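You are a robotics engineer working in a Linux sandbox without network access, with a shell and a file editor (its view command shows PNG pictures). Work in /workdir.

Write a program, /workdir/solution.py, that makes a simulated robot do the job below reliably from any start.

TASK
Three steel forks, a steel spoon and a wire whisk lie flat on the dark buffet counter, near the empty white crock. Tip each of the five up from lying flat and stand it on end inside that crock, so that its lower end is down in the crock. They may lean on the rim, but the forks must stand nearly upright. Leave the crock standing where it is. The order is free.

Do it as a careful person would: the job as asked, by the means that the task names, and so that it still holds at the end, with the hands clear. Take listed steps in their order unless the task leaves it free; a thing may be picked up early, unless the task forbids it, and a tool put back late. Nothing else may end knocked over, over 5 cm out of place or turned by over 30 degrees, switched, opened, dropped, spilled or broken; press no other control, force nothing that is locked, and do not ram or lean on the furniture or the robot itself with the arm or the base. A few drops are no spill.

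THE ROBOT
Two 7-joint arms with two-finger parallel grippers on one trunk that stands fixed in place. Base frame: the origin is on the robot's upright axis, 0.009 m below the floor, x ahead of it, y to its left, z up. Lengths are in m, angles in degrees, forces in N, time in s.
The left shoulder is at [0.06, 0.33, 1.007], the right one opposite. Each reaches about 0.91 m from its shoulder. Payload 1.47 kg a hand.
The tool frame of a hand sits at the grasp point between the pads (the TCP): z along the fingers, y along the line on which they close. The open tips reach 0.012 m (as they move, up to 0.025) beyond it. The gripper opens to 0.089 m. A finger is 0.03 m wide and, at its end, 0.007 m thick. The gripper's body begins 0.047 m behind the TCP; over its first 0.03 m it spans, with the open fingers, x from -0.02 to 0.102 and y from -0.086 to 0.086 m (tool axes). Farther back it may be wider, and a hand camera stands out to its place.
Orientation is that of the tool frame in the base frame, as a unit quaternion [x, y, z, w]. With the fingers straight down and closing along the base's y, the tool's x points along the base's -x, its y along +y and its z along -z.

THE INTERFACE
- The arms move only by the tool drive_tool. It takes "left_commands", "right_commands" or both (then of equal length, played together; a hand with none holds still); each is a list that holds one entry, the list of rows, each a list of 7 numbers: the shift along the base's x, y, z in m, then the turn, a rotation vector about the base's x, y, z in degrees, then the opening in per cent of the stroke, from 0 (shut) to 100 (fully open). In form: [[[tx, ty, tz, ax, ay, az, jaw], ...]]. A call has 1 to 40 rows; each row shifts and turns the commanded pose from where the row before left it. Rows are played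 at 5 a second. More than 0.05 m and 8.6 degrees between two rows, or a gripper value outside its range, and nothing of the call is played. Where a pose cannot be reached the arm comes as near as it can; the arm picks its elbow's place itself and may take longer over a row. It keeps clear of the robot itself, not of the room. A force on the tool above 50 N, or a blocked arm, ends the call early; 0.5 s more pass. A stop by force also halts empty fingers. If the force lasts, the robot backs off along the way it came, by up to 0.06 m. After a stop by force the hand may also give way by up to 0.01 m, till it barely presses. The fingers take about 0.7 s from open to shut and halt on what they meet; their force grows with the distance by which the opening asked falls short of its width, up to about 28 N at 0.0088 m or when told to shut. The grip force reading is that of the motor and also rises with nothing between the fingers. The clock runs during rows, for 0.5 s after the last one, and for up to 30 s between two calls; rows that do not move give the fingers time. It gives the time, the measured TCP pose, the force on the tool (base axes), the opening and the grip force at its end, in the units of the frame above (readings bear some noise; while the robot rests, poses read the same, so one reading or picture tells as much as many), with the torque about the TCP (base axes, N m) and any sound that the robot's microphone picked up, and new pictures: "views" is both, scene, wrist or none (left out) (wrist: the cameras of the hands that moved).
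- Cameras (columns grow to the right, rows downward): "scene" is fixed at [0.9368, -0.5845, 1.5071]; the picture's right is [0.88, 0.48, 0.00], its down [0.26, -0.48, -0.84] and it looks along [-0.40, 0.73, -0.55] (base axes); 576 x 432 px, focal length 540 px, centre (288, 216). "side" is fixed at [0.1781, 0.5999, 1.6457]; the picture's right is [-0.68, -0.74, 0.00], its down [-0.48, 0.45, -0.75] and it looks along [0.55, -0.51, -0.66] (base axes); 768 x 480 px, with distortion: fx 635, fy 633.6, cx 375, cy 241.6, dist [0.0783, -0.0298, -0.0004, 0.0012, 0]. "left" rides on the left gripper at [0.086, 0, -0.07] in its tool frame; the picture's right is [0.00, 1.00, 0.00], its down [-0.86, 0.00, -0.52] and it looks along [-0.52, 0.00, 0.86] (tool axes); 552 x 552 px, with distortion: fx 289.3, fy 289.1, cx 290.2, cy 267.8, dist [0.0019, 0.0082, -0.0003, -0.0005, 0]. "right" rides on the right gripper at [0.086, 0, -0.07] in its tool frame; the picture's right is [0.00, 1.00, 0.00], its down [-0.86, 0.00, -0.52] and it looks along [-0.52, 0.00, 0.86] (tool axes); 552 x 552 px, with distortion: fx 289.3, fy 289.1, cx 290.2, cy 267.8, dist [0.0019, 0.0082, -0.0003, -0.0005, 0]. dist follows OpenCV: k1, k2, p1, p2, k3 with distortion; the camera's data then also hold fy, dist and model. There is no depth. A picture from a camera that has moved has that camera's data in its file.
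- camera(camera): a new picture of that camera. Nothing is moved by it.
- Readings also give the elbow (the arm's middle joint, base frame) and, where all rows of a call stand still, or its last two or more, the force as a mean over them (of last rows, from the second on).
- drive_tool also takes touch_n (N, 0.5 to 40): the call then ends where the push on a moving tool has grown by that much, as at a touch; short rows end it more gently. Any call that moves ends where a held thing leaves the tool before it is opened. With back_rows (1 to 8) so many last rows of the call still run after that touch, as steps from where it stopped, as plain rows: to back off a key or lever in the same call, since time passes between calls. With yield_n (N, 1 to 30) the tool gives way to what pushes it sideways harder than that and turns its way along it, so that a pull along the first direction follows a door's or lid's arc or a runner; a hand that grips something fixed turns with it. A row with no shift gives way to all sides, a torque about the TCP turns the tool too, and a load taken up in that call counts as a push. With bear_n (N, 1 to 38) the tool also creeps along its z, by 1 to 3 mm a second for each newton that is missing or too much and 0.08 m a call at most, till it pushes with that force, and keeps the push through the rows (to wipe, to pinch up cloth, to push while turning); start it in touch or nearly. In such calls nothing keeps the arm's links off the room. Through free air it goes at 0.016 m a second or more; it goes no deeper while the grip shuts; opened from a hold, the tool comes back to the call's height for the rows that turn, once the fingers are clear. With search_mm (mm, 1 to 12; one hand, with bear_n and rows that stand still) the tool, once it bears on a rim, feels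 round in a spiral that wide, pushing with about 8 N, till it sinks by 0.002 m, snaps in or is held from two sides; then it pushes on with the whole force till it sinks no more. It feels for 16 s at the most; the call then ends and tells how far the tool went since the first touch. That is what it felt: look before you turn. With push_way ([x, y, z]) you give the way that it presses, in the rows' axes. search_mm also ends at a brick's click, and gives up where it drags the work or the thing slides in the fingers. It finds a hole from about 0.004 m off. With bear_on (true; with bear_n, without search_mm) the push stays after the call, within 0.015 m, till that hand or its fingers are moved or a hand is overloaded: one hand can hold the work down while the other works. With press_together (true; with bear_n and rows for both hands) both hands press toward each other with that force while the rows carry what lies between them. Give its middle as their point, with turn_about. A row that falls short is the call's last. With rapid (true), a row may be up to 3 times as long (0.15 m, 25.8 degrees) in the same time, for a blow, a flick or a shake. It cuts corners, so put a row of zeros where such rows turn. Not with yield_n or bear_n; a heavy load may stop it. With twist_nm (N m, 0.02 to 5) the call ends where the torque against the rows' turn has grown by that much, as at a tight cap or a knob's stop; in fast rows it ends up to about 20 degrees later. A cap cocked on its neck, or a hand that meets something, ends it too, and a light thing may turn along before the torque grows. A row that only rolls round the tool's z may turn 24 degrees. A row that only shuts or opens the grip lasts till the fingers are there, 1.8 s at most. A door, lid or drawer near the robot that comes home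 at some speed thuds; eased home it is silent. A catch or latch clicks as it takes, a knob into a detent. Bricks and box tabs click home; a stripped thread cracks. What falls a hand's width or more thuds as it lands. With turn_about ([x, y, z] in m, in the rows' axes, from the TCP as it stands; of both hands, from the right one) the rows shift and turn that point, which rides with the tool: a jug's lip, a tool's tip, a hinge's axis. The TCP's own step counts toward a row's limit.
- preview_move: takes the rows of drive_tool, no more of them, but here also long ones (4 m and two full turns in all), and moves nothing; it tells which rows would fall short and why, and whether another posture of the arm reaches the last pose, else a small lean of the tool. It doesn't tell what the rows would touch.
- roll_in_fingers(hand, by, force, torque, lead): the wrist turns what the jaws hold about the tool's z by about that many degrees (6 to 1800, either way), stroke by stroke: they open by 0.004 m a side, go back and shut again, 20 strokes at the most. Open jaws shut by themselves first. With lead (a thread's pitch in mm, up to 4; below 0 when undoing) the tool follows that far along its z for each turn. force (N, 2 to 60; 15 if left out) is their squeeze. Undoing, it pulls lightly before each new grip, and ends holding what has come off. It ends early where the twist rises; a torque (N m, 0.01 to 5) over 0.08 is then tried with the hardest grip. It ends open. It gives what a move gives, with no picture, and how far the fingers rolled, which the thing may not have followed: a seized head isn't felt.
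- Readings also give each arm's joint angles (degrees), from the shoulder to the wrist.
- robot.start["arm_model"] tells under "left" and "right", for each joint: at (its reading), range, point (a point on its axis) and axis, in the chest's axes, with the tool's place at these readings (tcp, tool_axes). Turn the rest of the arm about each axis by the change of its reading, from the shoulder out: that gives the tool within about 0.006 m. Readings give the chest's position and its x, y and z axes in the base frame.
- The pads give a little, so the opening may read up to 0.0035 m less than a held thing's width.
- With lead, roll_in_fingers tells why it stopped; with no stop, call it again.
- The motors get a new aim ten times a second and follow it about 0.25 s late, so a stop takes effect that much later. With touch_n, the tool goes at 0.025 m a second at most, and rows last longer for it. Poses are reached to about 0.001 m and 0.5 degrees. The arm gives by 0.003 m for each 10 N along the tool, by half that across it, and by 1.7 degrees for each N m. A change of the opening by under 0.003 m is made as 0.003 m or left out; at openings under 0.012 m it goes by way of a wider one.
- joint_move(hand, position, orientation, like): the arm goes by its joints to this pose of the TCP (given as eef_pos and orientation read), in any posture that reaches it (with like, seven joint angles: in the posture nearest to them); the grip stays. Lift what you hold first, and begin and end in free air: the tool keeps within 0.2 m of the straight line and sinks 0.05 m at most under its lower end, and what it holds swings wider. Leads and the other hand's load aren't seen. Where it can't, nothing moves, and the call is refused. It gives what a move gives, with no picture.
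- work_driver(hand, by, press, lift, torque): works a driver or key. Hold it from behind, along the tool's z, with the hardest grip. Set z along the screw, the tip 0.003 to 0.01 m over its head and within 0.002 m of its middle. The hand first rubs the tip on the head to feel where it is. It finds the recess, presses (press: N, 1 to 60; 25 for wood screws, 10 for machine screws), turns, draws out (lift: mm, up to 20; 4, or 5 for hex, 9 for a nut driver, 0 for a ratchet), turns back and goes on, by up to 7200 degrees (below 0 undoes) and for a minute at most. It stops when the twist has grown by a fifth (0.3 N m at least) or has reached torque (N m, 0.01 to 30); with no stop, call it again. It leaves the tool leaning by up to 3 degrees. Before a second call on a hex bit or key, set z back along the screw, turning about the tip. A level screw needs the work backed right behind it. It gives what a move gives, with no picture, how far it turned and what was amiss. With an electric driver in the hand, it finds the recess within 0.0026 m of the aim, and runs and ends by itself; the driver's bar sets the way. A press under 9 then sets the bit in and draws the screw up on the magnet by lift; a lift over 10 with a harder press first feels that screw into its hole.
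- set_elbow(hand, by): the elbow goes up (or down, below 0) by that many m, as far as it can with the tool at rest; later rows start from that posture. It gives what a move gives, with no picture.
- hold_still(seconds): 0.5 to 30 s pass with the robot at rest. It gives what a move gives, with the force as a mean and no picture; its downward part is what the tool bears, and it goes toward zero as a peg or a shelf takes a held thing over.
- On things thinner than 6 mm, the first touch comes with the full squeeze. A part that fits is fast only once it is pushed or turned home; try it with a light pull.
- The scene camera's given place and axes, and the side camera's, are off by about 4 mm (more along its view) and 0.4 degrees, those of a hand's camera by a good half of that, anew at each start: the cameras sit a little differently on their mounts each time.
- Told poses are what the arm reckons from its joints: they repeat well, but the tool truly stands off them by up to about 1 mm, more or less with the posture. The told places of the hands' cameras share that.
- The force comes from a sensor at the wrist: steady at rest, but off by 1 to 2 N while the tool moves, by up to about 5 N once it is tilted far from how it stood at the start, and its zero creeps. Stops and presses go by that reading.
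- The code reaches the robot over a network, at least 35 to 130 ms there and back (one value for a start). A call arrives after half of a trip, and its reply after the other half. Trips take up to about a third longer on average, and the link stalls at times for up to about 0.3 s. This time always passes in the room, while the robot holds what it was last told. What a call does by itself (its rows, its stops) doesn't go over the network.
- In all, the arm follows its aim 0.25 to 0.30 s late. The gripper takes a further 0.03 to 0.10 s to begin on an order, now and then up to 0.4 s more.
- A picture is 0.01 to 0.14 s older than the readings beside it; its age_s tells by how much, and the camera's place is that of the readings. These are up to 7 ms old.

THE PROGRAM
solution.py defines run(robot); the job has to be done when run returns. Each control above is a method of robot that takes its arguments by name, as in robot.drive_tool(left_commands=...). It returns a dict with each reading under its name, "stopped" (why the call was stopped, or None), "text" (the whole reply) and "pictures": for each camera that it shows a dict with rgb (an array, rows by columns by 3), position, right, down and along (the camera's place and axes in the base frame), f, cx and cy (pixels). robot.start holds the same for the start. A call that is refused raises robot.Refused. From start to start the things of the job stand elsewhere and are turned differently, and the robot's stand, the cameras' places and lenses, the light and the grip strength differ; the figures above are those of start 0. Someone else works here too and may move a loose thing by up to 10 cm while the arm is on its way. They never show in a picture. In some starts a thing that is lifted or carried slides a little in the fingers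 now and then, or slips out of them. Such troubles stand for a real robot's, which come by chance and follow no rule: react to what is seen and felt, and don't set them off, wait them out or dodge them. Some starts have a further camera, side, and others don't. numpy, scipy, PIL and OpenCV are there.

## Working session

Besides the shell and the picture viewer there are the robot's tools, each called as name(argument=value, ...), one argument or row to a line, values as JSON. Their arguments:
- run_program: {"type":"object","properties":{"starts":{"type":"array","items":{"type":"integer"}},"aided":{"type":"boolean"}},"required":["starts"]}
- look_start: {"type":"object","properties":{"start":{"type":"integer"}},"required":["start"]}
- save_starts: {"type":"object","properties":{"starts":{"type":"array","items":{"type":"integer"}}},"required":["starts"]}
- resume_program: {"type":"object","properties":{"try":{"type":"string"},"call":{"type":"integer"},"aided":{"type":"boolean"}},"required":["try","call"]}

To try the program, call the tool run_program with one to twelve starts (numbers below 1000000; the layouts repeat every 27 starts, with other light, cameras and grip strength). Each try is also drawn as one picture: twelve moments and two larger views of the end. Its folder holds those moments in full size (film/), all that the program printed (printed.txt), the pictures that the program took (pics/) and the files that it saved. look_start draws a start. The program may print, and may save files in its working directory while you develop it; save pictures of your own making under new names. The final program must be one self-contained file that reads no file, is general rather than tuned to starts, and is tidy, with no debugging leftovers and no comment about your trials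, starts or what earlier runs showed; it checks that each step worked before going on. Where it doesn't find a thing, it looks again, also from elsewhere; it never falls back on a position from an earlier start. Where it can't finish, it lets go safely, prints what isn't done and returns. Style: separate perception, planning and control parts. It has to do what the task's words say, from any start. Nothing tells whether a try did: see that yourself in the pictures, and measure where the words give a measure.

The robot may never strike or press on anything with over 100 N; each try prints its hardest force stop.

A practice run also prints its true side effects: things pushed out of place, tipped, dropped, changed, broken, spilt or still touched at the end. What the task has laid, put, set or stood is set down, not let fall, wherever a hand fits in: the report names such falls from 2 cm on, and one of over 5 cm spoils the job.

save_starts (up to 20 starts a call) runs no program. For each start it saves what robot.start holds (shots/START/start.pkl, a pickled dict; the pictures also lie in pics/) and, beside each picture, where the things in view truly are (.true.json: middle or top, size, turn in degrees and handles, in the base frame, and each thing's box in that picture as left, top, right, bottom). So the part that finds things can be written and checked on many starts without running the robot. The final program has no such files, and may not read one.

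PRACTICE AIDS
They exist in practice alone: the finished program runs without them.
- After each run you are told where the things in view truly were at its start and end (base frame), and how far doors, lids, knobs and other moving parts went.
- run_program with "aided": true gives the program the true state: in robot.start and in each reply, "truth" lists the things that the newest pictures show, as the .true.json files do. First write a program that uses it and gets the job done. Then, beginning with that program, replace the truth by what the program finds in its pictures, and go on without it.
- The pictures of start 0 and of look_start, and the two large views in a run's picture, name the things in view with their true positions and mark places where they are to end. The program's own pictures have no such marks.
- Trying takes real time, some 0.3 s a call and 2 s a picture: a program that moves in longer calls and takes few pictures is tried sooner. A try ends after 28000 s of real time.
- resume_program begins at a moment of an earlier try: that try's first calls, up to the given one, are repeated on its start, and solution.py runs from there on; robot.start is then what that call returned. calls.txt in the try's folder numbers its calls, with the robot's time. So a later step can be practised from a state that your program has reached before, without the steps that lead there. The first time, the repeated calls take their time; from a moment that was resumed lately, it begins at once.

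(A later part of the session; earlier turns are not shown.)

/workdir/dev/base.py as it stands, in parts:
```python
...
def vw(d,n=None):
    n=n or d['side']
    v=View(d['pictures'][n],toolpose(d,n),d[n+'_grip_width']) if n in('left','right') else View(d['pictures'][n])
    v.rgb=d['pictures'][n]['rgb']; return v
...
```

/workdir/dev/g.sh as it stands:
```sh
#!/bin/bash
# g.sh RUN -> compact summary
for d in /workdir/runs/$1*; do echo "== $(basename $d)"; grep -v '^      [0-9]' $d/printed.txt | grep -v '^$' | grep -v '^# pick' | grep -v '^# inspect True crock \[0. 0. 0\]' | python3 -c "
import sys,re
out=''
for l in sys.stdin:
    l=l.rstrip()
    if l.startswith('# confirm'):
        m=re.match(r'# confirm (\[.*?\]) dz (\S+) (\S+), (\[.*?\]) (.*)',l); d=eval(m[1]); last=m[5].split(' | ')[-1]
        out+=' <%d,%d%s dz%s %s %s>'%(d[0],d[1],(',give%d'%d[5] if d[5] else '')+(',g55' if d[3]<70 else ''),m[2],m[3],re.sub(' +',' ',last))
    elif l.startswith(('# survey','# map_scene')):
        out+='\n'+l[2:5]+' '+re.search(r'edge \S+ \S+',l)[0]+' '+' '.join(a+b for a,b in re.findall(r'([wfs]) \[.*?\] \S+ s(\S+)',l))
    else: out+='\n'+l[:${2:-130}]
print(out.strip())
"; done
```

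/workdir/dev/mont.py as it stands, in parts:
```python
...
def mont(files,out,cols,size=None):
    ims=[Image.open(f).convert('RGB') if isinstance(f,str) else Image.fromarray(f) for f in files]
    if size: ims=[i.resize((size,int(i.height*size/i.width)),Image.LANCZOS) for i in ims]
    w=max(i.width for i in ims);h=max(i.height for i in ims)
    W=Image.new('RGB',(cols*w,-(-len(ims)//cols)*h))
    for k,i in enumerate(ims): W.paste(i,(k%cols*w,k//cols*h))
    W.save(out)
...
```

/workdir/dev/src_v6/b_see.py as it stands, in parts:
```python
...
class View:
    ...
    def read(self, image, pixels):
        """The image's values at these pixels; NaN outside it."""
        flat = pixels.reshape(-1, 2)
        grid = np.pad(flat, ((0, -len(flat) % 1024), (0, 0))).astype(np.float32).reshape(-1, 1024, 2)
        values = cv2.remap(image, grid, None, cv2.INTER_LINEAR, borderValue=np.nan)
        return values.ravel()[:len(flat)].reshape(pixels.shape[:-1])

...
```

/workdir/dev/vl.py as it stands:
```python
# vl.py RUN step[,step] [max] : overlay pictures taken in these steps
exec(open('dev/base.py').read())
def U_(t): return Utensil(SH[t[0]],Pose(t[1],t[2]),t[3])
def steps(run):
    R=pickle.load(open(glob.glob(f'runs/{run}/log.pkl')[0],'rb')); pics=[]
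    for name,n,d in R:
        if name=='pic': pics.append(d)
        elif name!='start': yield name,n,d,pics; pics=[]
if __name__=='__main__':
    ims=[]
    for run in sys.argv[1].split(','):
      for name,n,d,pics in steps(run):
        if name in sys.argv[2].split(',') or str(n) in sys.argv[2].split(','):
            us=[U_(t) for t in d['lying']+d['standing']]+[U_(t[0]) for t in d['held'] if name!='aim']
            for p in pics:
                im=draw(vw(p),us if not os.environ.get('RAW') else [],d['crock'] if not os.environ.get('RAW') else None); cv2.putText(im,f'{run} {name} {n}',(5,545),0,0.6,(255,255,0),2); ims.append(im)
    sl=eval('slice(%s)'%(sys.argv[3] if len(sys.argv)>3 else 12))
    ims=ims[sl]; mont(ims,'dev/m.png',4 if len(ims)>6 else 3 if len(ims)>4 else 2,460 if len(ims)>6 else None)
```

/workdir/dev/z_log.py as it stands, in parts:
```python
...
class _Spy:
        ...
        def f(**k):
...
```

run_program(
  starts=[1030,1032,1050,1051,1052,1053,1054,1055],
  aided=true,
)

```text
start 1030: the program ran to its end; ended at 764 s after 350 calls; force stops 0; side effects: none; picture: runs/042_start1030/film.png
truly, at the start (base frame, m): fork middle [0.553, -0.325, 0.866], turned 38.0 degrees; fork middle [0.651, -0.214, 0.866], turned -39.0 degrees; fork middle [0.695, -0.16, 0.866], turned -39.0 degrees; spoon middle [0.647, -0.417, 0.867], turned 146.0 degrees; cutlery crock middle [0.791, -0.328, 0.927], turned -39.0 degrees; whisk middle [0.807, -0.125, 0.886], turned -48.0 degrees; serving tongs middle [0.341, -0.534, 0.903], turned -125.0 degrees
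truly, at the end (base frame, m): fork middle [0.757, -0.33, 0.949], turned 1.0 degrees; fork middle [0.771, -0.359, 0.949], turned 19.0 degrees; fork middle [0.777, -0.293, 0.949], turned -51.0 degrees; spoon middle [0.827, -0.354, 0.947], turned 141.0 degrees; cutlery crock middle [0.799, -0.329, 0.927], turned -41.0 degrees; whisk middle [0.927, -0.251, 0.891], turned 2.0 degrees; bread loaf middle [0.47, -0.533, 0.924], turned -126.0 degrees; serving tongs middle [0.341, -0.534, 0.903], turned -125.0 degrees; apple middle [1.011, 0.286, 1.081], turned -65.0 degrees
truly, parts that move: chafing dish heat dial turns from 0 (shut) to 120 (open) degrees: 0 at the start, 0 to 0 on the way, 0 at the end; chafing dish lid turns from 0 (shut) to 68 (open) degrees: -0 at the start, -0 to -0 on the way, -0 at the end; milk jug lid turns from 0 (shut) to 85 (open) degrees: -0 at the start, -0 to -0 on the way, -0 at the end; cereal-side toaster cancel button slides from 0 (shut) to 2 (open) mm: -0 at the start, -0 to -0 on the way, -0 at the end; cereal-side toaster browning dial turns from 0 (shut) to 250 (open) degrees: 100 at the start, 100 to 100 on the way, 100 at the end; granola dispenser knob turns from 0 (shut) to 360 (open) degrees: -0 at the start, -0 to -0 on the way, 0 at the end; oat rings dispenser knob turns from 0 (shut) to 360 (open) degrees: -0 at the start, -0 to -0 on the way, -0 at the end; cereal cabinet drawer slides from 0 (shut) to 400 (open) mm: 0 at the start, 0 to 0 on the way, 0 at the end

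start 1032: the program ran to its end; ended at 831 s after 412 calls; force stops 0; side effects: none; picture: runs/042_start1032/film.png
truly, at the start (base frame, m): fork middle [0.645, 0.095, 0.852], turned -4.0 degrees; fork middle [0.649, 0.165, 0.852], turned -4.0 degrees; fork middle [0.669, 0.237, 0.852], turned -8.0 degrees; spoon middle [0.636, 0.006, 0.852], turned -4.0 degrees; cutlery crock middle [0.811, 0.13, 0.913], turned 76.0 degrees; whisk middle [0.742, 0.358, 0.872], turned 151.0 degrees; serving tongs middle [0.581, -0.276, 0.888], turned -90.0 degrees; bread loaf middle [0.686, -0.2, 0.909], turned -91.0 degrees; bread board middle [0.63, -0.285, 0.859], turned -90.0 degrees
truly, at the end (base frame, m): fork middle [0.798, 0.169, 0.934], turned -73.0 degrees; fork middle [0.779, 0.103, 0.934], turned 26.0 degrees; fork middle [0.771, 0.141, 0.935], turned -13.0 degrees; spoon middle [0.829, 0.096, 0.932], turned 118.0 degrees; cutlery crock middle [0.811, 0.13, 0.913], turned 76.0 degrees; whisk middle [0.846, 0.159, 0.993], turned 7.0 degrees; serving tongs middle [0.581, -0.276, 0.888], turned -90.0 degrees; bread loaf middle [0.674, -0.376, 0.909], turned -91.0 degrees; butter portion middle [0.895, -0.502, 1.192], turned -94.0 degrees; bread loaf middle [0.686, -0.2, 0.909], turned -91.0 degrees; bread board middle [0.63, -0.285, 0.859], turned -90.0 degrees; peanut butter portion middle [0.894, -0.562, 1.193], turned -92.0 degrees
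truly, parts that move: milk jug lid turns from 0 (shut) to 85 (open) degrees: -0 at the start, -0 to -0 on the way, -0 at the end; cereal-side toaster cancel button slides from 0 (shut) to 2 (open) mm: -0 at the start, -0 to -0 on the way, -0 at the end; cereal-side toaster browning dial turns from 0 (shut) to 250 (open) degrees: 100 at the start, 100 to 100 on the way, 100 at the end; granola dispenser knob turns from 0 (shut) to 360 (open) degrees: -0 at the start, -0 to -0 on the way, 0 at the end; oat rings dispenser knob turns from 0 (shut) to 360 (open) degrees: -0 at the start, -0 to -0 on the way, -0 at the end; cereal cabinet drawer slides from 0 (shut) to 400 (open) mm: 35.8 at the start, 35.8 to 35.8 on the way, 35.8 at the end; corn flakes dispenser knob turns from 0 (shut) to 360 (open) degrees: -0 at the start, -0 to -0 on the way, 0 at the end; cereal-side toaster lever slides from 0 (shut) to 76 (open) mm: -0 at the start, -0 to -0 on the way, -0 at the end

start 1050: the program ran to its end; ended at 1366 s after 641 calls; force stops 0; side effects: none; picture: runs/042_start1050/film.png
truly, at the start (base frame, m): fork middle [0.714, 0.12, 0.86], turned -2.0 degrees; fork middle [0.628, 0.212, 0.86], turned -4.0 degrees; fork middle [0.659, 0.292, 0.86], turned 152.0 degrees; spoon middle [0.686, 0.05, 0.86], turned 7.0 degrees; cutlery crock middle [0.807, 0.2, 0.921], turned -4.0 degrees; whisk middle [0.701, 0.428, 0.88], turned 0.0 degrees; serving tongs middle [0.557, -0.228, 0.896], turned -90.0 degrees; bread loaf middle [0.662, -0.153, 0.917], turned -91.0 degrees; bread board middle [0.606, -0.237, 0.867], turned -90.0 degrees
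truly, at the end (base frame, m): fork middle [0.792, 0.228, 0.942], turned -53.0 degrees; fork middle [0.601, 0.21, 0.86], turned 1.0 degrees; fork middle [0.775, 0.277, 0.86], turned -160.0 degrees; spoon middle [0.81, 0.192, 0.928], turned -37.0 degrees; cutlery crock middle [0.811, 0.191, 0.921], turned 1.0 degrees; whisk middle [0.824, 0.229, 0.998], turned 60.0 degrees; bread loaf middle [0.65, -0.328, 0.917], turned -91.0 degrees; serving tongs middle [0.557, -0.228, 0.896], turned -90.0 degrees; bread loaf middle [0.662, -0.153, 0.917], turned -91.0 degrees; bread board middle [0.606, -0.237, 0.867], turned -90.0 degrees; cereal-side toaster browning dial middle [0.782, -0.189, 0.891], turned to 100.0 degrees (shut 0.0, open 250.0)
truly, parts that move: cereal-side toaster browning dial turns from 0 (shut) to 250 (open) degrees: 100 at the start, 100 to 100 on the way, 100 at the end; milk jug lid turns from 0 (shut) to 85 (open) degrees: -0 at the start, -0 to -0 on the way, -0 at the end; cereal cabinet drawer slides from 0 (shut) to 400 (open) mm: 53.8 at the start, 53.8 to 53.8 on the way, 53.8 at the end; cereal-side toaster cancel button slides from 0 (shut) to 2 (open) mm: -0 at the start, -0 to -0 on the way, -0 at the end; oat rings dispenser knob turns from 0 (shut) to 360 (open) degrees: -0 at the start, -0 to -0 on the way, -0 at the end; granola dispenser knob turns from 0 (shut) to 360 (open) degrees: -0 at the start, -0 to -0 on the way, -0 at the end; corn flakes dispenser knob turns from 0 (shut) to 360 (open) degrees: -0 at the start, -0 to -0 on the way, -0 at the end; cereal-side toaster lever slides from 0 (shut) to 76 (open) mm: -0 at the start, -0 to -0 on the way, -0 at the end

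start 1051: the program ran to its end; ended at 627 s after 324 calls; force stops 0; side effects: none; picture: runs/042_start1051/film.png
truly, at the start (base frame, m): fork middle [0.675, 0.148, 0.856], turned -170.0 degrees; fork middle [0.611, 0.23, 0.856], turned 6.0 degrees; fork middle [0.604, 0.299, 0.856], turned 6.0 degrees; spoon middle [0.64, 0.062, 0.856], turned 27.0 degrees; cutlery crock middle [0.79, 0.249, 0.917], turned 6.0 degrees; whisk middle [0.674, 0.385, 0.876], turned -163.0 degrees
truly, at the end (base frame, m): fork middle [0.773, 0.29, 0.939], turned -58.0 degrees; fork middle [0.753, 0.255, 0.938], turned 39.0 degrees; fork middle [0.764, 0.22, 0.938], turned 7.0 degrees; spoon middle [0.817, 0.224, 0.937], turned 121.0 degrees; cutlery crock middle [0.791, 0.25, 0.917], turned 7.0 degrees; whisk middle [0.819, 0.267, 0.98], turned 42.0 degrees; serving tongs middle [0.621, -0.216, 0.892], turned -80.0 degrees; bread loaf middle [0.73, -0.299, 0.913], turned -81.0 degrees; bread loaf middle [0.711, -0.124, 0.913], turned -81.0 degrees; butter portion middle [0.97, -0.384, 1.196], turned -84.0 degrees; bread board middle [0.671, -0.217, 0.863], turned -80.0 degrees; peanut butter portion middle [0.979, -0.444, 1.197], turned -82.0 degrees
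truly, parts that move: milk jug lid turns from 0 (shut) to 85 (open) degrees: -0 at the start, -0 to -0 on the way, -0 at the end; cereal-side toaster cancel button slides from 0 (shut) to 2 (open) mm: -0 at the start, -0 to -0 on the way, -0 at the end; cereal-side toaster browning dial turns from 0 (shut) to 250 (open) degrees: 100 at the start, 100 to 100 on the way, 100 at the end; granola dispenser knob turns from 0 (shut) to 360 (open) degrees: -0 at the start, -0 to -0 on the way, -0 at the end; oat rings dispenser knob turns from 0 (shut) to 360 (open) degrees: -0 at the start, -0 to -0 on the way, -0 at the end; cereal cabinet drawer slides from 0 (shut) to 400 (open) mm: 0 at the start, 0 to 0 on the way, 0 at the end; corn flakes dispenser knob turns from 0 (shut) to 360 (open) degrees: -0 at the start, -0 to -0 on the way, -0 at the end; cereal-side toaster lever slides from 0 (shut) to 76 (open) mm: -0 at the start, -0 to -0 on the way, -0 at the end

start 1052: the program ran to its end; ended at 866 s after 429 calls; force stops 0; side effects: none; picture: runs/042_start1052/film.png
truly, at the start (base frame, m): fork middle [0.631, 0.122, 0.855], turned 0.0 degrees; fork middle [0.631, 0.192, 0.855], turned 0.0 degrees; fork middle [0.631, 0.262, 0.855], turned 0.0 degrees; spoon middle [0.729, 0.049, 0.856], turned -161.0 degrees; cutlery crock middle [0.811, 0.193, 0.916], turned 0.0 degrees; whisk middle [0.655, 0.413, 0.875], turned 45.0 degrees
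truly, at the end (base frame, m): fork middle [0.777, 0.209, 0.938], turned 22.0 degrees; fork middle [0.777, 0.168, 0.938], turned 27.0 degrees; fork middle [0.769, 0.2, 0.938], turned -12.0 degrees; spoon middle [0.835, 0.159, 0.937], turned 135.0 degrees; cutlery crock middle [0.811, 0.193, 0.916], turned 0.0 degrees; whisk middle [0.804, 0.22, 0.983], turned 91.0 degrees; serving tongs middle [0.592, -0.252, 0.892], turned -86.0 degrees; bread loaf middle [0.692, -0.346, 0.913], turned -87.0 degrees; bread loaf middle [0.691, -0.17, 0.913], turned -87.0 degrees; bread board middle [0.642, -0.258, 0.863], turned -86.0 degrees
truly, parts that move: milk jug lid turns from 0 (shut) to 85 (open) degrees: -0 at the start, -0 to -0 on the way, -0 at the end; cereal-side toaster cancel button slides from 0 (shut) to 2 (open) mm: -0 at the start, -0 to -0 on the way, -0 at the end; cereal-side toaster browning dial turns from 0 (shut) to 250 (open) degrees: 100 at the start, 100 to 100 on the way, 100 at the end; granola dispenser knob turns from 0 (shut) to 360 (open) degrees: -0 at the start, -0 to -0 on the way, -0 at the end; oat rings dispenser knob turns from 0 (shut) to 360 (open) degrees: -0 at the start, -0 to -0 on the way, -0 at the end; cereal cabinet drawer slides from 0 (shut) to 400 (open) mm: 0 at the start, 0 to 0 on the way, 0 at the end; corn flakes dispenser knob turns from 0 (shut) to 360 (open) degrees: -0 at the start, -0 to -0 on the way, -0 at the end; cereal-side toaster lever slides from 0 (shut) to 76 (open) mm: -0 at the start, -0 to -0 on the way, -0 at the end

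start 1053: the program ran to its end; ended at 1161 s after 561 calls; force stops 0; side effects: none; picture: runs/042_start1053/film.png
truly, at the start (base frame, m): fork middle [0.743, -0.01, 0.866], turned -2.0 degrees; fork middle [0.702, 0.076, 0.866], turned -3.0 degrees; fork middle [0.706, 0.146, 0.866], turned -3.0 degrees; spoon middle [0.725, -0.112, 0.866], turned 20.0 degrees; cutlery crock middle [0.882, 0.067, 0.927], turned -3.0 degrees; whisk middle [0.762, 0.301, 0.886], turned -149.0 degrees
truly, at the end (base frame, m): fork middle [0.73, 0.29, 0.866], turned 179.0 degrees; fork middle [0.854, 0.036, 0.946], turned 3.0 degrees; fork middle [0.841, 0.074, 0.948], turned -16.0 degrees; spoon middle [0.917, 0.04, 0.947], turned 149.0 degrees; cutlery crock middle [0.88, 0.062, 0.927], turned 2.0 degrees; whisk middle [0.908, 0.094, 1.009], turned 30.0 degrees; serving tongs middle [0.639, -0.365, 0.902], turned -89.0 degrees; bread loaf middle [0.743, -0.288, 0.923], turned -90.0 degrees; bread loaf middle [0.733, -0.464, 0.923], turned -90.0 degrees; bread board middle [0.688, -0.374, 0.873], turned -89.0 degrees; butter portion middle [0.956, -0.587, 1.206], turned -94.0 degrees
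truly, parts that move: milk jug lid turns from 0 (shut) to 85 (open) degrees: -0 at the start, -0 to -0 on the way, -0 at the end; cereal-side toaster cancel button slides from 0 (shut) to 2 (open) mm: -0 at the start, -0 to -0 on the way, -0 at the end; cereal-side toaster browning dial turns from 0 (shut) to 250 (open) degrees: 100 at the start, 100 to 100 on the way, 100 at the end; granola dispenser knob turns from 0 (shut) to 360 (open) degrees: -0 at the start, -0 to -0 on the way, 0 at the end; oat rings dispenser knob turns from 0 (shut) to 360 (open) degrees: -0 at the start, -0 to -0 on the way, -0 at the end; cereal cabinet drawer slides from 0 (shut) to 400 (open) mm: 0 at the start, 0 to 0 on the way, 0 at the end; corn flakes dispenser knob turns from 0 (shut) to 360 (open) degrees: -0 at the start, -0 to -0 on the way, -0 at the end; cereal-side toaster lever slides from 0 (shut) to 76 (open) mm: -0 at the start, -0 to -0 on the way, -0 at the end

start 1054: the program ran to its end; ended at 1240 s after 584 calls; force stops 0; side effects: none; picture: runs/042_start1054/film.png
truly, at the start (base frame, m): fork middle [0.669, 0.014, 0.855], turned 178.0 degrees; fork middle [0.649, 0.102, 0.855], turned -3.0 degrees; fork middle [0.643, 0.17, 0.855], turned -26.0 degrees; spoon middle [0.67, -0.075, 0.855], turned 4.0 degrees; cutlery crock middle [0.829, 0.093, 0.916], turned -3.0 degrees; whisk middle [0.711, 0.313, 0.875], turned -168.0 degrees
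truly, at the end (base frame, m): fork middle [0.814, 0.133, 0.938], turned -64.0 degrees; fork middle [0.802, 0.067, 0.939], turned 35.0 degrees; fork middle [0.812, 0.112, 0.933], turned -37.0 degrees; spoon middle [0.813, 0.089, 0.926], turned -50.0 degrees; cutlery crock middle [0.829, 0.093, 0.916], turned -3.0 degrees; whisk middle [0.859, 0.116, 1.0], turned 34.0 degrees; serving tongs middle [0.586, -0.34, 0.892], turned -89.0 degrees; bread loaf middle [0.69, -0.263, 0.913], turned -90.0 degrees; bread loaf middle [0.681, -0.438, 0.913], turned -90.0 degrees; bread board middle [0.636, -0.348, 0.863], turned -89.0 degrees; butter portion middle [0.904, -0.561, 1.196], turned -94.0 degrees
truly, parts that move: milk jug lid turns from 0 (shut) to 85 (open) degrees: -0 at the start, -0 to -0 on the way, -0 at the end; cereal-side toaster cancel button slides from 0 (shut) to 2 (open) mm: -0 at the start, -0 to -0 on the way, -0 at the end; cereal-side toaster browning dial turns from 0 (shut) to 250 (open) degrees: 100 at the start, 100 to 100 on the way, 100 at the end; granola dispenser knob turns from 0 (shut) to 360 (open) degrees: -0 at the start, -0 to -0 on the way, -0 at the end; oat rings dispenser knob turns from 0 (shut) to 360 (open) degrees: -0 at the start, -0 to -0 on the way, -0 at the end; cereal cabinet drawer slides from 0 (shut) to 400 (open) mm: 0 at the start, 0 to 0 on the way, 0 at the end; corn flakes dispenser knob turns from 0 (shut) to 360 (open) degrees: -0 at the start, -0 to -0 on the way, -0 at the end; cereal-side toaster lever slides from 0 (shut) to 76 (open) mm: -0 at the start, -0 to -0 on the way, -0 at the end

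start 1055: the program ran to its end; ended at 722 s after 366 calls; force stops 0; side effects: none; picture: runs/042_start1055/film.png
truly, at the start (base frame, m): fork middle [0.636, 0.09, 0.862], turned -3.0 degrees; fork middle [0.64, 0.16, 0.862], turned -3.0 degrees; fork middle [0.658, 0.259, 0.862], turned -133.0 degrees; spoon middle [0.706, -0.003, 0.862], turned 5.0 degrees; cutlery crock middle [0.82, 0.15, 0.923], turned -3.0 degrees; whisk middle [0.712, 0.406, 0.882], turned -17.0 degrees; serving tongs middle [0.575, -0.281, 0.898], turned -89.0 degrees; bread loaf middle [0.679, -0.205, 0.919], turned -90.0 degrees
truly, at the end (base frame, m): fork middle [0.785, 0.125, 0.945], turned 37.0 degrees; fork middle [0.779, 0.161, 0.945], turned -18.0 degrees; fork middle [0.805, 0.191, 0.945], turned -63.0 degrees; spoon middle [0.842, 0.116, 0.943], turned 128.0 degrees; cutlery crock middle [0.82, 0.15, 0.923], turned -3.0 degrees; whisk middle [0.85, 0.178, 1.005], turned 29.0 degrees; serving tongs middle [0.575, -0.281, 0.898], turned -89.0 degrees; bread loaf middle [0.669, -0.38, 0.919], turned -90.0 degrees; bread loaf middle [0.679, -0.205, 0.919], turned -90.0 degrees; bread board middle [0.624, -0.29, 0.869], turned -89.0 degrees
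truly, parts that move: milk jug lid turns from 0 (shut) to 85 (open) degrees: -0 at the start, -0 to -0 on the way, -0 at the end; cereal-side toaster cancel button slides from 0 (shut) to 2 (open) mm: -0 at the start, -0 to -0 on the way, -0 at the end; cereal-side toaster browning dial turns from 0 (shut) to 250 (open) degrees: 100 at the start, 100 to 100 on the way, 100 at the end; granola dispenser knob turns from 0 (shut) to 360 (open) degrees: -0 at the start, -0 to -0 on the way, -0 at the end; oat rings dispenser knob turns from 0 (shut) to 360 (open) degrees: -0 at the start, -0 to -0 on the way, -0 at the end; cereal cabinet drawer slides from 0 (shut) to 400 (open) mm: 0 at the start, 0 to 0 on the way, 0 at the end; corn flakes dispenser knob turns from 0 (shut) to 360 (open) degrees: -0 at the start, -0 to -0 on the way, -0 at the end; cereal-side toaster lever slides from 0 (shut) to 76 (open) mm: -0 at the start, -0 to -0 on the way, -0 at the end
```

```bash
cd /workdir && dev/g.sh 042 120
```

```text
== 042_start1030
sur edge 0.25 -39 w0.76 f0.88 f0.86 f0.80 s0.79
# DROP spoon foot [16. -6.  3.] lean 20 toward 50 [([18, 4, 1], 0)]
Looking again: dropped for practice
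sur edge 0.25 -39 w0.75 s0.87 f0.86 f0.84 f0.80
# slide spoon st -0.06 by [-0.041  0.044  0.   ]
sur edge 0.25 -39 w0.76 f0.90 s0.88 f0.84 f0.80
# inspect False crock [ 8.2 -1.7  0. ] score 0.00 shift [ 0.  0. -0] turn [0. 0. 0] err [-3  1  0] t90 <-45,-40 dz1 0.9 s[-1 -2 0] t80>
# DROP whisk foot [17.  4. 13.] lean 8 toward -7 [([31, 15, 3], 36)]
Looking again: dropped for practice
sur edge 0.257 -39 w0.60 f0.89 f0.84 f0.80 <125,-50 dz2 0.94 f[-1 -2 0] t98> <-180,0 dz2 0.92 f[1 1 0] t98> <-134,20 dz2 0.81 f[2 0 0] t99>
Looking again: nothing that is left can be taken
sur edge 0.257 -39 w0.60
Looking again: nothing that is left can be taken
sur edge 0.257 -39 w0.62
Looking again: nothing that is left can be taken
sur edge 0.257 -39 w0.66
Looking again: nothing that is left can be taken
sur edge 0.257 -39 w0.57
Looking again: nothing that is left can be taken
sur edge 0.257 -39 w0.58
Looking again: nothing that is left can be taken
sur edge 0.257 -39 w0.62
Looking again: nothing that is left can be taken
Not done: a whisk is not known to stand in the crock
== 042_start1032
sur edge 0.233 -4 w0.71 f0.88 f0.82 s0.82 f0.80 <-45,-40 dz0 0.91 s[1 2 0] t80>
Looking again: the whisk is no longer where it was
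sur edge 0.233 -4 w0.63 f0.87 f0.73
# DROP whisk foot [14. 12.  3.] lean 20 toward 49 [([28, 20, 2], 142)]
Looking again: dropped for practice
sur edge 0.233 -4 w0.64 f0.86 f0.83 f0.79
sur edge 0.233 -4 w0.68 f0.88 f0.82 f0.80
# DROP whisk foot [17. 22.  1.] lean 33 toward -25 [([30, 12, 3], 36)]
Looking again: dropped for practice
sur edge 0.233 -4 w0.66 f0.87 f0.74 f0.72
sur edge 0.233 -4 w0.70 f0.88 f0.82 f0.80
# DROP whisk foot [11. 22.  1.] lean 32 toward -31 [([26, 15, 3], 53)]
Looking again: dropped for practice
sur edge 0.233 -4 w0.65 f0.88 f0.82 f0.80
sur edge 0.233 -4 w0.72 f0.88 f0.82 f0.80
# inspect False crock [0. 0. 0] score 0.84 shift [ 2.  0. -3] turn [ 0. -2.  0] err [-2 -2  0] t92 <45,-20 dz2 0.63 w[ -6 -10 -1] t87> <125,-50 dz0 0.77 f[0 0 0] t100> <180,0,g55 dz2 0.9 f[ 0 0 -1] t99> <-125,50 dz1 0.75 f[1 0 0] t101>
All five stand in the crock
== 042_start1050
sur edge 0.25 -4 w0.73 f0.84 f0.83 s0.82 f0.67
Looking again: the spoon is no longer where it was
sur edge 0.25 -4 w0.71 f0.86 f0.82 s0.81 f0.68
sur edge 0.25 -4 w0.71 s0.82 f0.80 f0.78 f0.67
# slide spoon st -0.06 by [0.006 0.06  0.   ]
sur edge 0.25 -4 w0.73 f0.80 s0.79 f0.78 f0.67
# DROP spoon foot [13. -3.  3.] lean 67 toward -118 [([9, -10, 1], 3)]
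Looking again: dropped for practice
sur edge 0.25 -4 w0.71 s0.79 f0.78 f0.71 f0.67
# DROP spoon foot [13. -1.  3.] lean 64 toward -113 [([12, -13, 1], 178)]
Looking again: dropped for practice
sur edge 0.25 -4 w0.71 f0.78 s0.73O f0.69 f0.67
Looking again: the spoon is not seen standing where it was set
sur edge 0.25 -4 w0.79 f0.77 f0.72 f0.49 <45,0 dz2 0.63 w[-3 -6 -1] t81> <125,-50 dz2 0.82 f[-1 -1 -1] t99>
# DROP fork foot [15.  5.  8.] lean 18 toward 46 [([23, 4, 9], 99), ([4, 0, 0], 2), ([26, 12, 1], 127)]
Looking again: dropped for practice
sur edge 0.25 -4 f0.80E f0.48
Looking again: the way into the crock is blocked
sur edge 0.25 -4 f0.78E
# slide fork st -0.06 by [-0.055 -0.024  0.   ]
sur edge 0.25 -4 s0.75E
# slide spoon st -0.06 by [-0.055 -0.024  0.   ]
sur edge 0.25 -4 s0.74E
# slide spoon st -0.06 by [-0.055 -0.023  0.   ]
sur edge 0.25 -4 f0.84O
Looking again: the fingers missed the fork
sur edge 0.254 -4 
Looking again: nothing that is left can be taken
sur edge 0.254 -4 
Looking again: nothing that is left can be taken
sur edge 0.254 -4 
Looking again: nothing that is left can be taken
sur edge 0.254 -4 
Looking again: nothing that is left can be taken
sur edge 0.254 -4 
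Looking again: nothing that is left can be taken
sur edge 0.254 -4 
Looking again: nothing that is left can be taken
Not done: a spoon is not known to stand in the crock
Not done: a fork is not known to stand in the crock
Not done: a fork is not known to stand in the crock
== 042_start1051
sur edge 0.25 6 w0.70 s0.86 f0.85 f0.84 f0.78
# DROP spoon foot [14. -5.  7.] lean 18 toward -49 [([22, -13, 1], 6)]
Looking again: dropped for practice
sur edge 0.25 6 w0.70 f0.85 s0.79 f0.78 f0.78
# DROP spoon foot [18. -4. 15.] lean 12 toward -44 [([27, -14, 1], 0)]
Looking again: dropped for practice
sur edge 0.25 6 w0.70 f0.85 f0.84 s0.80 f0.78
# slide spoon st 0.06 by [-0.06   0.007  0.   ]
sur edge 0.25 6 w0.70 f0.89 f0.87 s0.82 f0.78 <-45,-40 dz1 0.9 s[-2 0 -1] t80> <47,40 dz-0 0.73 w[-12 1 -1] t92> <125,-50 dz1 0.7 f[-1 -1 -1] t98> <-119,20,g55 dz2 0.77 f[7 0 1] t100> <182,50 dz0 0.9 f[-1 4 1] t102>
All five stand in the crock
== 042_start1052
sur edge 0.25 -0 w0.70 f0.89 f0.84 s0.80 f0.78
Looking again: the spoon is no longer where it was
sur edge 0.248 -0 w0.71 f0.89 f0.85 s0.82 f0.80
# DROP spoon foot [13. -5.  5.] lean 19 toward -50 [([21, -14, 1], 0)]
Looking again: dropped for practice
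sur edge 0.248 -0 w0.70 f0.89 f0.86 s0.80 f0.79 <-45,-40 dz-1 0.91 s[-1 2 -2] t83>
Looking again: stopped in row 5 (left hand): the held thing left the tool; the commanded pose is now the measured one
sur edge 0.248 -0 w0.55 f0.90 f0.86 f0.80
sur edge 0.248 -0 w0.74 f0.89 f0.85 f0.79
# inspect False crock [0. 0. 0] score 0.79 shift [ 1. -0. -2] turn [ 0. -2.  2] err [0 1 1] t95
# DROP whisk foot [25.  1. 15.] lean 5 toward 168 [([23, 3, 13], 66)]
Looking again: dropped for practice
sur edge 0.248 -0 f0.89 f0.84 f0.68
# DROP fork foot [14. -5.  7.] lean 18 toward -47 [([27, -10, 1], 0), ([7, 0, 1], 0), ([7, 7, 1], 0)]
Looking again: dropped for practice
sur edge 0.248 -0 f0.85 f0.82 f0.79 <180,0,g55 dz1 0.78 f[ 1 0 -1] t98> <-137,40,give4 dz-1 0.77 f[-1 1 -1] t100>
# slide fork st 0.06 by [-0.06   0.006  0.   ]
sur edge 0.248 -0 f0.87 <172,40,give8 dz-2 0.68 f[-2 -1 0] t99>
All five stand in the crock
== 042_start1053
sur edge 0.248 -3 w0.74 f0.87 f0.86 s0.83 f0.80 <-25,-10,g55 dz-0 0.92 s[-5 0 -1] t85>
# inspect False crock [0. 0. 0] score 0.49 shift [-2.  2. -3] turn [  0. -13.  -0] err [-4  1 -5] t101
# inspect False crock [0. 0. 0] score 0.49 shift [-1. -1. -3] turn [  0. -10.  -0] err [-7 -1 -2] t88
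# inspect False crock [0. 0. 0] score 0.52 shift [-0.  2. -4] turn [  0. -13.  -2] err [-3  3 -2] t91 <45,0 dz-0 0.62 w[ -2 -10 0] t82>
Looking again: the fork is no longer where it was
sur edge 0.248 -3 f0.87 f0.86 f0.80
# DROP fork foot [12. -4.  3.] lean 21 toward -54 [([24, -10, 1], 0), ([6, 0, 1], 0), ([6, 7, 1], 0)]
Looking again: dropped for practice
sur edge 0.248 -3 f0.86 f0.86 f0.79
Looking again: stopped in row 10 (left hand): the held thing left the tool; the commanded pose is now the measured one
sur edge 0.248 -3 f0.79 f0.78
Looking again: the fingers did not come down on the counter
sur edge 0.248 -3 f0.86 f0.66
# slide fork st -0.025 by [ 0.036 -0.048  0.   ]
sur edge 0.248 -3 f0.86 f0.82 f0.80 <180,0 dz-1 0.91 f[ 0 -1 0] t100> <-119,20 dz-2 0.73 f[ 2 -2 2] t107>
Looking again: the fork is no longer where it was
sur edge 0.248 -3 f0.86
Looking again: stopped in row 24 (left hand): the held thing left the tool; the commanded pose is now the measured one
sur edge 0.248 -3 f0.84E
# slide fork st -0.025 by [-0.054 -0.025  0.   ]
sur edge 0.247 -3 f0.75O
Looking again: the fork is no longer where it was
sur edge 0.247 -3 
Looking again: nothing that is left can be taken
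sur edge 0.247 -3 
Looking again: nothing that is left can be taken
sur edge 0.247 -3 
Looking again: nothing that is left can be taken
sur edge 0.247 -3 
Looking again: nothing that is left can be taken
sur edge 0.247 -3 
Looking again: nothing that is left can be taken
sur edge 0.247 -3 
Looking again: nothing that is left can be taken
Not done: a fork is not known to stand in the crock
== 042_start1054
sur edge 0.247 -3 w0.79 f0.88 s0.86 f0.81 f0.79
# DROP spoon foot [12. -3.  3.] lean 26 toward -71 [([21, -11, 1], 174)]
Looking again: dropped for practice
sur edge 0.247 -3 w0.79 f0.87 f0.80 f0.78 s0.75E
# slide spoon st -0.025 by [-0.042 -0.043  0.   ]
sur edge 0.247 -3 w0.79 f0.89 f0.88 f0.78 s0.72O
# DROP spoon foot [13. 21.  6.] lean 41 toward -91 [([13, 7, 1], 173)]
Looking again: dropped for practice
sur edge 0.247 -3 w0.80 f0.90 f0.81 f0.75 s0.66O
sur edge 0.247 -3 w0.81 f0.90 f0.87 f0.78 s0.59
Looking again: the spoon is not seen standing where it was set
sur edge 0.247 -3 w0.89 f0.88 f0.82 f0.62 <47,40 dz-5 0.59 w[-2 -6 -2] t76> <125,-50 dz1 0.81 f[ 5 -2 -1] t99> <180,0 dz12 0.66 f[-28 6 1] t106>
# DROP fork foot [13. -2.  3.] lean 20 toward -51 [([23, 5, 9], 99), ([13, -14, 1], 125), ([23, 1, 9], 106)]
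Looking again: dropped for practice
sur edge 0.247 -3 
Looking again: nothing that is left can be taken
sur edge 0.247 -3 f0.51E
# slide fork st -0.025 by [-0.005  0.06   0.   ]
sur edge 0.247 -3 f0.79O <-125,50 dz1 0.95 f[-1 0 -1] t79>
Looking again: nothing that is left can be taken
sur edge 0.247 -3 
Looking again: nothing that is left can be taken
sur edge 0.247 -3 
Looking again: nothing that is left can be taken
sur edge 0.247 -3 
Looking again: nothing that is left can be taken
sur edge 0.247 -3 
Looking again: nothing that is left can be taken
sur edge 0.247 -3 
Looking again: nothing that is left can be taken
sur edge 0.247 -3 
Looking again: nothing that is left can be taken
Not done: a spoon is not known to stand in the crock
== 042_start1055
sur edge 0.25 -4 w0.72 s0.88 f0.87 f0.85 f0.78
Looking again: stopped in row 7 (left hand): the held thing left the tool; the commanded pose is now the measured one
sur edge 0.25 -4 w0.71 f0.87 f0.85 s0.79 f0.78 <-45,-40 dz1 0.9 s[-3 3 -1] t84> <45,0 dz1 0.61 w[ 0 -8 -4] t83>
# DROP fork foot [17. -2. 16.] lean 8 toward -55 [([23, -12, 1], 0), ([7, 0, 1], 0), ([8, 10, 1], 0)]
Looking again: dropped for practice
sur edge 0.25 -4 f0.87 f0.84 f0.78
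Looking again: stopped in row 14 (left hand): the held thing left the tool; the commanded pose is now the measured one
sur edge 0.25 -4 f0.87 f0.84 f0.78 <125,-50 dz3 0.74 f[ 0 -1 -1] t98> <180,0,g55 dz1 0.75 f[-1 0 -1] t98>
# slide fork st 0.06 by [-0.034  0.05   0.   ]
sur edge 0.25 -4 f0.89
# slide fork st -0.06 by [-0.056  0.021  0.   ]
sur edge 0.25 -4 f0.85 <-125,50 dz3 0.84 f[ 4 -2 -1] t99>
All five stand in the crock
```

```bash
cd /workdir && export OMP_NUM_THREADS=1 OPENBLAS_NUM_THREADS=1; python3 - <<'E'
import sys; sys.argv=['x']
exec(open('dev/vl.py').read().split("if __name__")[0])
ims=[]
for r in ('042_start1050','042_start1053'):
    S=[(name,n,d,p) for name,n,d,p in steps(r) if p]
    print(r,[(name[:3],n,len(p)) for name,n,d,p in S])
    k=[i for i,s in enumerate(S) if s[0]=='aim'][-1]
    ims+=[vw(p).rgb for p in S[k+1][3][:3]]+[vw(S[k][3][0]).rgb]
mont(ims,'dev/m.png',4,460)
E
```

```text
042_start1050 [('sur', 21, 10), ('aim', 26, 1), ('sur', 43, 7), ('aim', 48, 1), ('aim', 63, 1), ('aim', 78, 1), ('sur', 98, 5), ('sur', 115, 5), ('aim', 120, 1), ('aim', 135, 1), ('sur', 154, 5), ('aim', 159, 1), ('aim', 174, 1), ('sur', 193, 5), ('aim', 198, 1), ('aim', 213, 1), ('ins', 222, 1), ('con', 234, 2), ('sur', 254, 10), ('aim', 259, 1), ('ins', 268, 2), ('con', 280, 2), ('aim', 285, 1), ('ins', 294, 1), ('con', 307, 2), ('aim', 312, 1), ('sur', 343, 10), ('aim', 348, 1), ('ins', 357, 1), ('ins', 362, 1), ('ins', 367, 1), ('ins', 372, 1), ('ins', 377, 1), ('ins', 382, 1), ('sur', 413, 10), ('sur', 441, 10), ('sur', 469, 10), ('sur', 497, 10), ('aim', 502, 1), ('sur', 529, 10), ('sur', 551, 10), ('sur', 573, 10), ('sur', 595, 10), ('sur', 617, 10), ('sur', 639, 10)]
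042_start1053 [('sur', 22, 10), ('aim', 27, 1), ('aim', 42, 1), ('ins', 51, 1), ('con', 64, 2), ('aim', 69, 1), ('ins', 78, 2), ('ins', 82, 2), ('ins', 86, 2), ('con', 98, 2), ('aim', 103, 1), ('sur', 115, 5), ('aim', 120, 1), ('aim', 135, 1), ('sur', 153, 5), ('aim', 158, 1), ('sur', 187, 10), ('aim', 192, 1), ('sur', 218, 10), ('sur', 236, 5), ('aim', 241, 1), ('aim', 256, 1), ('ins', 265, 1), ('con', 278, 2), ('aim', 283, 1), ('aim', 298, 1), ('ins', 307, 1), ('con', 320, 2), ('aim', 325, 1), ('sur', 337, 5), ('aim', 342, 1), ('aim', 357, 1), ('aim', 372, 1), ('sur', 388, 5), ('sur', 406, 5), ('aim', 411, 1), ('aim', 426, 1), ('sur', 448, 10), ('sur', 470, 10), ('sur', 492, 10), ('sur', 515, 10), ('sur', 537, 10), ('sur', 559, 10)]
```

View /workdir/dev/m.png

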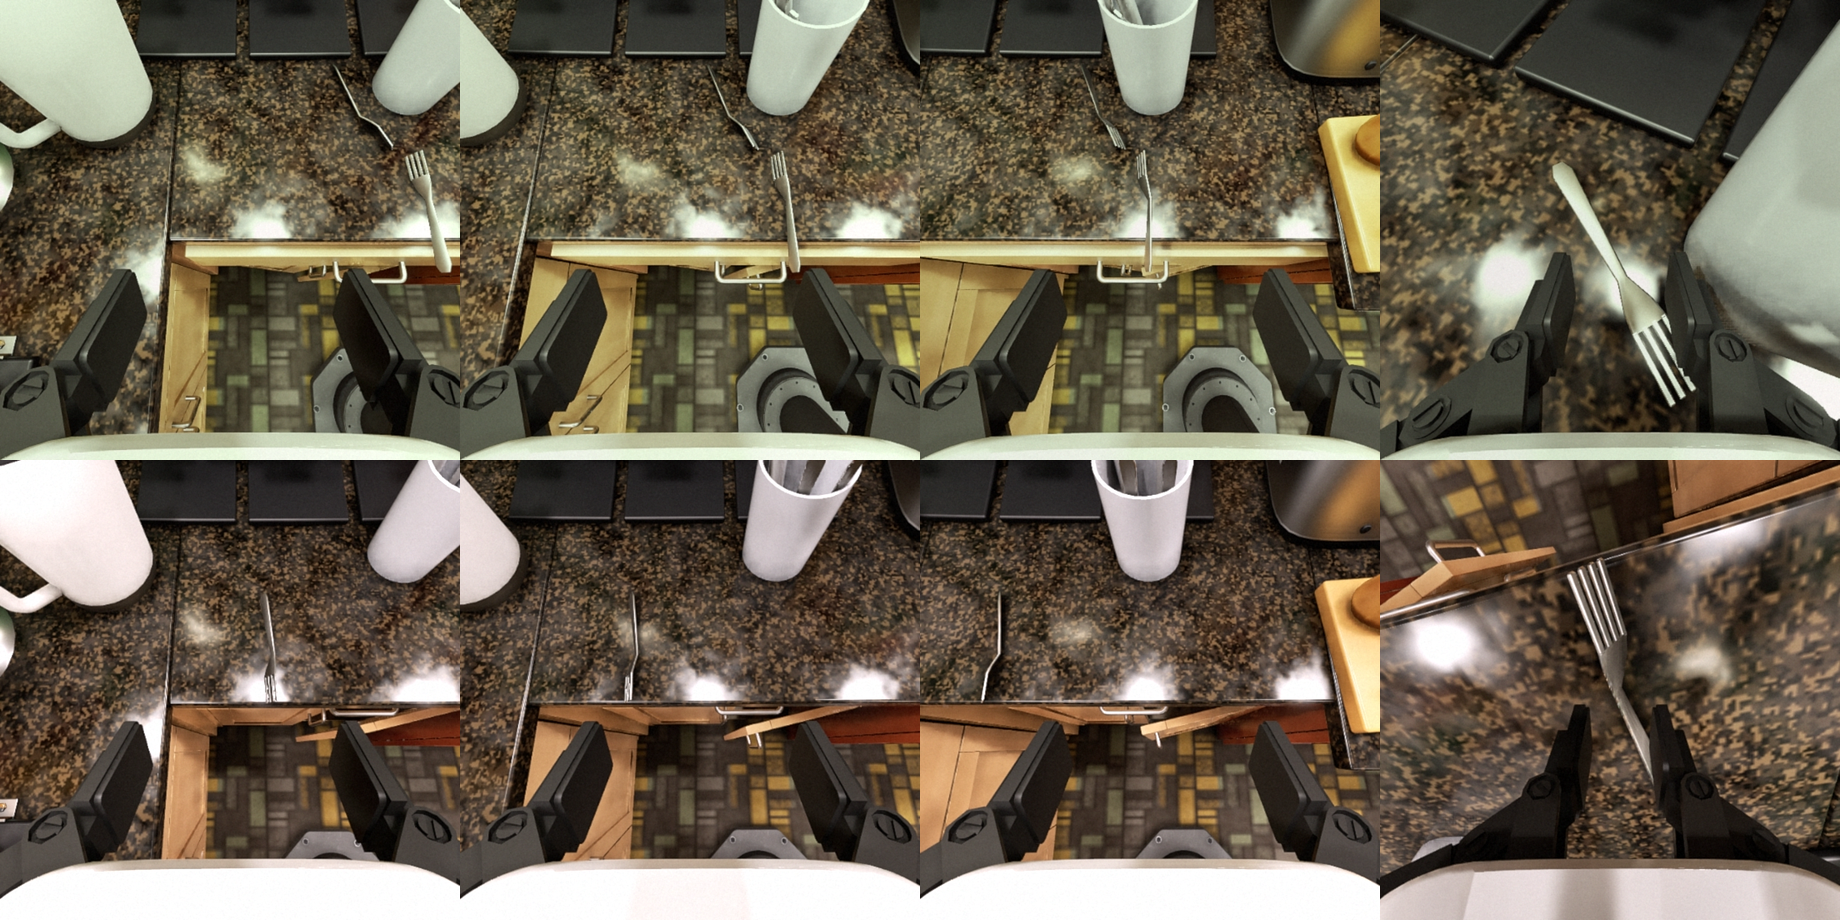

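```bash
cd /workdir && cat > dev/f.sh <<'E'
#!/bin/bash
# f.sh RUN from to : calls in a range
awk -v a=$2 -v b=$3 '/^ +[1-9][0-9]* /{n=$1} n>=a && n<=b' /workdir/runs/$1/printed.txt | grep -v '^$' | grep -v -E 'joint|views' | sed 's/ q \[[^]]*\]//; s/stopped in row \([0-9]*\) ([a-z]* hand): the force on.*/TOUCH \1/; s/^ *//; s/ t [0-9.]* / /; s/drive . //' | cut -c1-${4:-150}
E
chmod +x dev/f.sh; dev/f.sh 042_start1050 222 229; echo; dev/f.sh 042_start1050 503 507; echo;  dev/f.sh 042_start1053 412 421; echo; dev/f.sh 042_start1053 307 320;  grep -m3 '# survey' runs/042_start1050/printed.txt | cut -c50-300
```

```text
0      > sp [0.821, 0.184, 1.086] y-44 t80
# inspect True crock [0. 0. 0] score 0.00 shift [0. 0. 0] turn [0. 0. 0] err [0 0 2] t80
223 {'touch_n': 2} [0.8141, 0.1914, 1.0297] F [0.0, -0.4, -0.1] w 0.0163  
0      > sp [0.823, 0.182, 0.951] y-45 t82
224 {'touch_n': 1.5} [0.8141, 0.1905, 1.0197] F [0.0, -0.5, 1.1] w 0.0163  TOUCH 13
0      > sp [0.823, 0.181, 0.941] y-42 t82
225 {} [0.8138, 0.1904, 1.0202] F [0.1, -0.5, 0.1] w 0.0163  
0      > sp [0.823, 0.181, 0.942] y-42 t82
226 {'touch_n': 1.2} [0.822, 0.1791, 1.022] F [0.0, -0.2, -0.3] w 0.0163  
0      > sp [0.827, 0.175, 0.943] y-25 t87
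227 {'touch_n': 1.0} [0.822, 0.1791, 1.021] F [0.2, -0.5, 0.6] w 0.0163  TOUCH 5
0      > sp [0.827, 0.176, 0.942] y-25 t87
228 {} [0.822, 0.179, 1.0211] F [0.1, -0.4, 0.2] w 0.0228  
0      > sp [0.806, 0.199, 0.928] y-43 t56
229 {} [0.7558, 0.2155, 1.105] F [0.4, -0.2, 0.3] w 0.0228  

503 {'touch_n': 3} [0.7448, 0.2782, 0.8902] F [0.2, -0.8, -0.1] w 0.0459  
504 {'touch_n': 1.5} [0.7445, 0.278, 0.8804] F [0.3, -0.7, 0.4] w 0.0459  TOUCH 12
0      > fo [0.769, 0.292, 0.861] y-128 t175
505 {'bear_n': 2} [0.7461, 0.2795, 0.8818] F [-1.1, 0.4, 4.5] w 0.0099  
0      > fo [0.77, 0.29, 0.862] y-157 t172
506 {} [0.7457, 0.2789, 0.8838] F [1.0, -0.2, 1.6] w 0.0  
0      > fo [0.768, 0.289, 0.862] y-157 t172
507 {} [0.7451, 0.2787, 0.8832] F [0.1, -0.8, -0.3] w 0.0459  
0      > fo [0.775, 0.277, 0.86] y-160 t125

412 {'touch_n': 3} [0.7896, 0.1587, 0.8968] F [0.3, -0.8, 0.2] w 0.0308  
413 {'touch_n': 1.5} [0.7897, 0.1586, 0.8887] F [0.4, -0.7, 0.9] w 0.0308  TOUCH 12
414 {'bear_n': 2} [0.7909, 0.1582, 0.8892] F [0.5, -1.3, 3.1] w 0.0115  
0      > fo [0.813, 0.152, 0.868] y163 t162
415 {} [0.7917, 0.1582, 0.8951] F [1.1, -0.6, 4.8] w 0.004  
0      > fo [0.814, 0.16, 0.867] y174 t112
416 {} [0.7898, 0.1584, 0.9147] F [0.4, -0.6, -0.3] w 0.0029  
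0      > fo [0.811, 0.161, 0.885] y178 t94
# pick f [0.82, 0.148, 0.86] 162 s0.75O aim 0.81 st 0.018 w 0.0029 [  9 -12   8] t94
418 {} [0.7083, 0.29, 0.9201] F [0.3, -0.8, -0.4] w 0.0029  
0      > fo [0.73, 0.293, 0.89] y178 t94
419 {'touch_n': 2.5} [0.7084, 0.2909, 0.8986] F [0.2, -0.8, 0.7] w 0.0029  TOUCH 7
0      > fo [0.73, 0.294, 0.869] y179 t95
420 {} [0.7084, 0.2909, 0.8986] F [0.5, -0.8, 0.3] w 0.0308  
0      > fo [0.73, 0.29, 0.866] y179 t127
421 {} [0.7082, 0.2908, 0.9495] F [0.2, -0.6, 0.1] w 0.0308  

0      > fo [0.863, 0.042, 1.097] y-19 t98
# inspect True crock [0. 0. 0] score 0.00 shift [-0.  0. -0] turn [0. 0. 0] err [-5  0 -4] t98
308 {'touch_n': 2} [0.8517, 0.0386, 1.0369] F [-0.1, -0.5, -0.1] w 0.0167  
0      > fo [0.872, 0.039, 0.964] y-5 t93
309 {'touch_n': 1.5} [0.8518, 0.0378, 1.0223] F [0.3, -0.4, 0.9] w 0.0167  TOUCH 17
0      > fo [0.872, 0.038, 0.95] y-6 t93
310 {} [0.8517, 0.0378, 1.0229] F [0.1, -0.2, -0.2] w 0.0167  
0      > fo [0.872, 0.038, 0.951] y-6 t93
311 {'touch_n': 1.2} [0.8421, 0.0381, 1.0232] F [0.2, -0.4, -0.1] w 0.0167  
0      > fo [0.866, 0.039, 0.952] y-2 t97
312 {'touch_n': 1.0} [0.8422, 0.0379, 1.0205] F [0.2, -0.4, 0.4] w 0.0167  TOUCH 7
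0      > fo [0.867, 0.038, 0.949] y-2 t97
313 {} [0.8422, 0.0381, 1.0207] F [0.3, 0.2, 0.9] w 0.0232  
0      > sp [0.916, 0.042, 0.947] y144 t85; fo [0.855, 0.041, 0.946] y-3 t105
314 {} [0.752, 0.0466, 1.0945] F [0.1, -0.6, -0.1] w 0.0232  
0      > fo [0.856, 0.04, 0.946] y4 t107
315 {} [0.7522, 0.0468, 1.0948] F [0.0, -0.4, 0.2] w 0.0887  
# confirm [-119, 20, 8, 75, 8, 0] dz -2 0.73, [0 0 0] s[-5  0 -1] t85 | w[ -2 -10   0] t82 | f[ 0 -1  0] t100 | f[ 2 -2  2] t107
4 w [0.702, 0.429, 0.86] 1 s0.73 | f [0.714, 0.122, 0.86] -2 s0.84 | f [0.659, 0.294, 0.86] 152 s0.83 | s [0.686, 0.052, 0.86] 8 s0.82 | f [0.629, 0.214, 0.86] -4 s0.67
4 w [0.703, 0.429, 0.859] 2 s0.71 | f [0.714, 0.122, 0.859] -2 s0.86 | f [0.66, 0.293, 0.859] 152 s0.82 | s [0.632, -0.018, 0.859] 6 s0.81 | f [0.629, 0.214, 0.859] -4 s0.68
4 w [0.703, 0.43, 0.855] 0 s0.71 | s [0.632, -0.018, 0.855] 6 s0.82 | f [0.597, 0.152, 0.855] -4 s0.80 | f [0.608, 0.272, 0.855] -4 s0.78 | f [0.602, 0.212, 0.855] -5 s0.67
```

```bash
cd /workdir && python3 - <<'E'
import glob,re
for f in sorted(glob.glob('runs/02[4-9]_*/printed.txt')+glob.glob('runs/039_*/printed.txt')+glob.glob('runs/042_*/printed.txt')):
    L=[(int(m[1]),m[2],float(m[3]),eval(m[4]),eval(m[5])) for l in open(f) for m in [re.match(r' +(\d+) drive . (\{.*?\}) t (\S+) (\[.*?\]).* q (\[.*?\])',l)] if m]
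    o=[f"{b[0]}{'T' if 'touch' in b[1] else ''}:q{b[4][3]},{1e3*sum((x-y)**2 for x,y in zip(a[3],b[3]))**.5:.0f}mm" for a,b in zip(L,L[1:]) if min(a[4][3],b[4][3])<28 and 'views' not in b[1]]
    if o: print(f[5:20],' '.join(o[:14]))
E
for r in runs/*_start{0,27,54,81,108,135,999}; do [ -f $r/printed.txt ] && echo $r $(grep '# confirm' $r/printed.txt | cut -c11-35 | tr '\n' ' '); done | tail -3
```

```text
024_start1/prin 71:q26,224mm
024_start4/prin 102:q24,91mm 104:q24,0mm 105T:q42,58mm
025_start120/pr 63:q22,32mm 64:q22,0mm
026_start131/pr 211:q26,162mm
029_start1007/p 69:q24,20mm 70:q24,1mm 96T:q18,1mm 97:q20,0mm 98:q21,4mm 99:q21,0mm 100:q21,19mm 104:q122,536mm
039_start1032/p 297:q27,1mm 298T:q23,2mm 299:q24,1mm 300:q25,4mm 301:q25,1mm 302:q21,6mm 306:q122,512mm 347:q27,403mm 349:q27,0mm 350T:q31,3mm 352:q22,4mm 353:q22,0mm 354:q24,7mm 358:q122,512mm
039_start1035/p 26:q27,218mm 27T:q41,32mm 29:q20,40mm 30:q20,0mm
runs/022_start0 [-45, -10, 10, 55, 8, 0] [45, -30, 13, 75, 0, 0] d [180, 0, 8, 75, 8, 0] dz [-119, 20, 8, 75, 8, 0] d [136, -30, 8, 75, 8, 0] d
runs/023_start0
runs/010_start54
```

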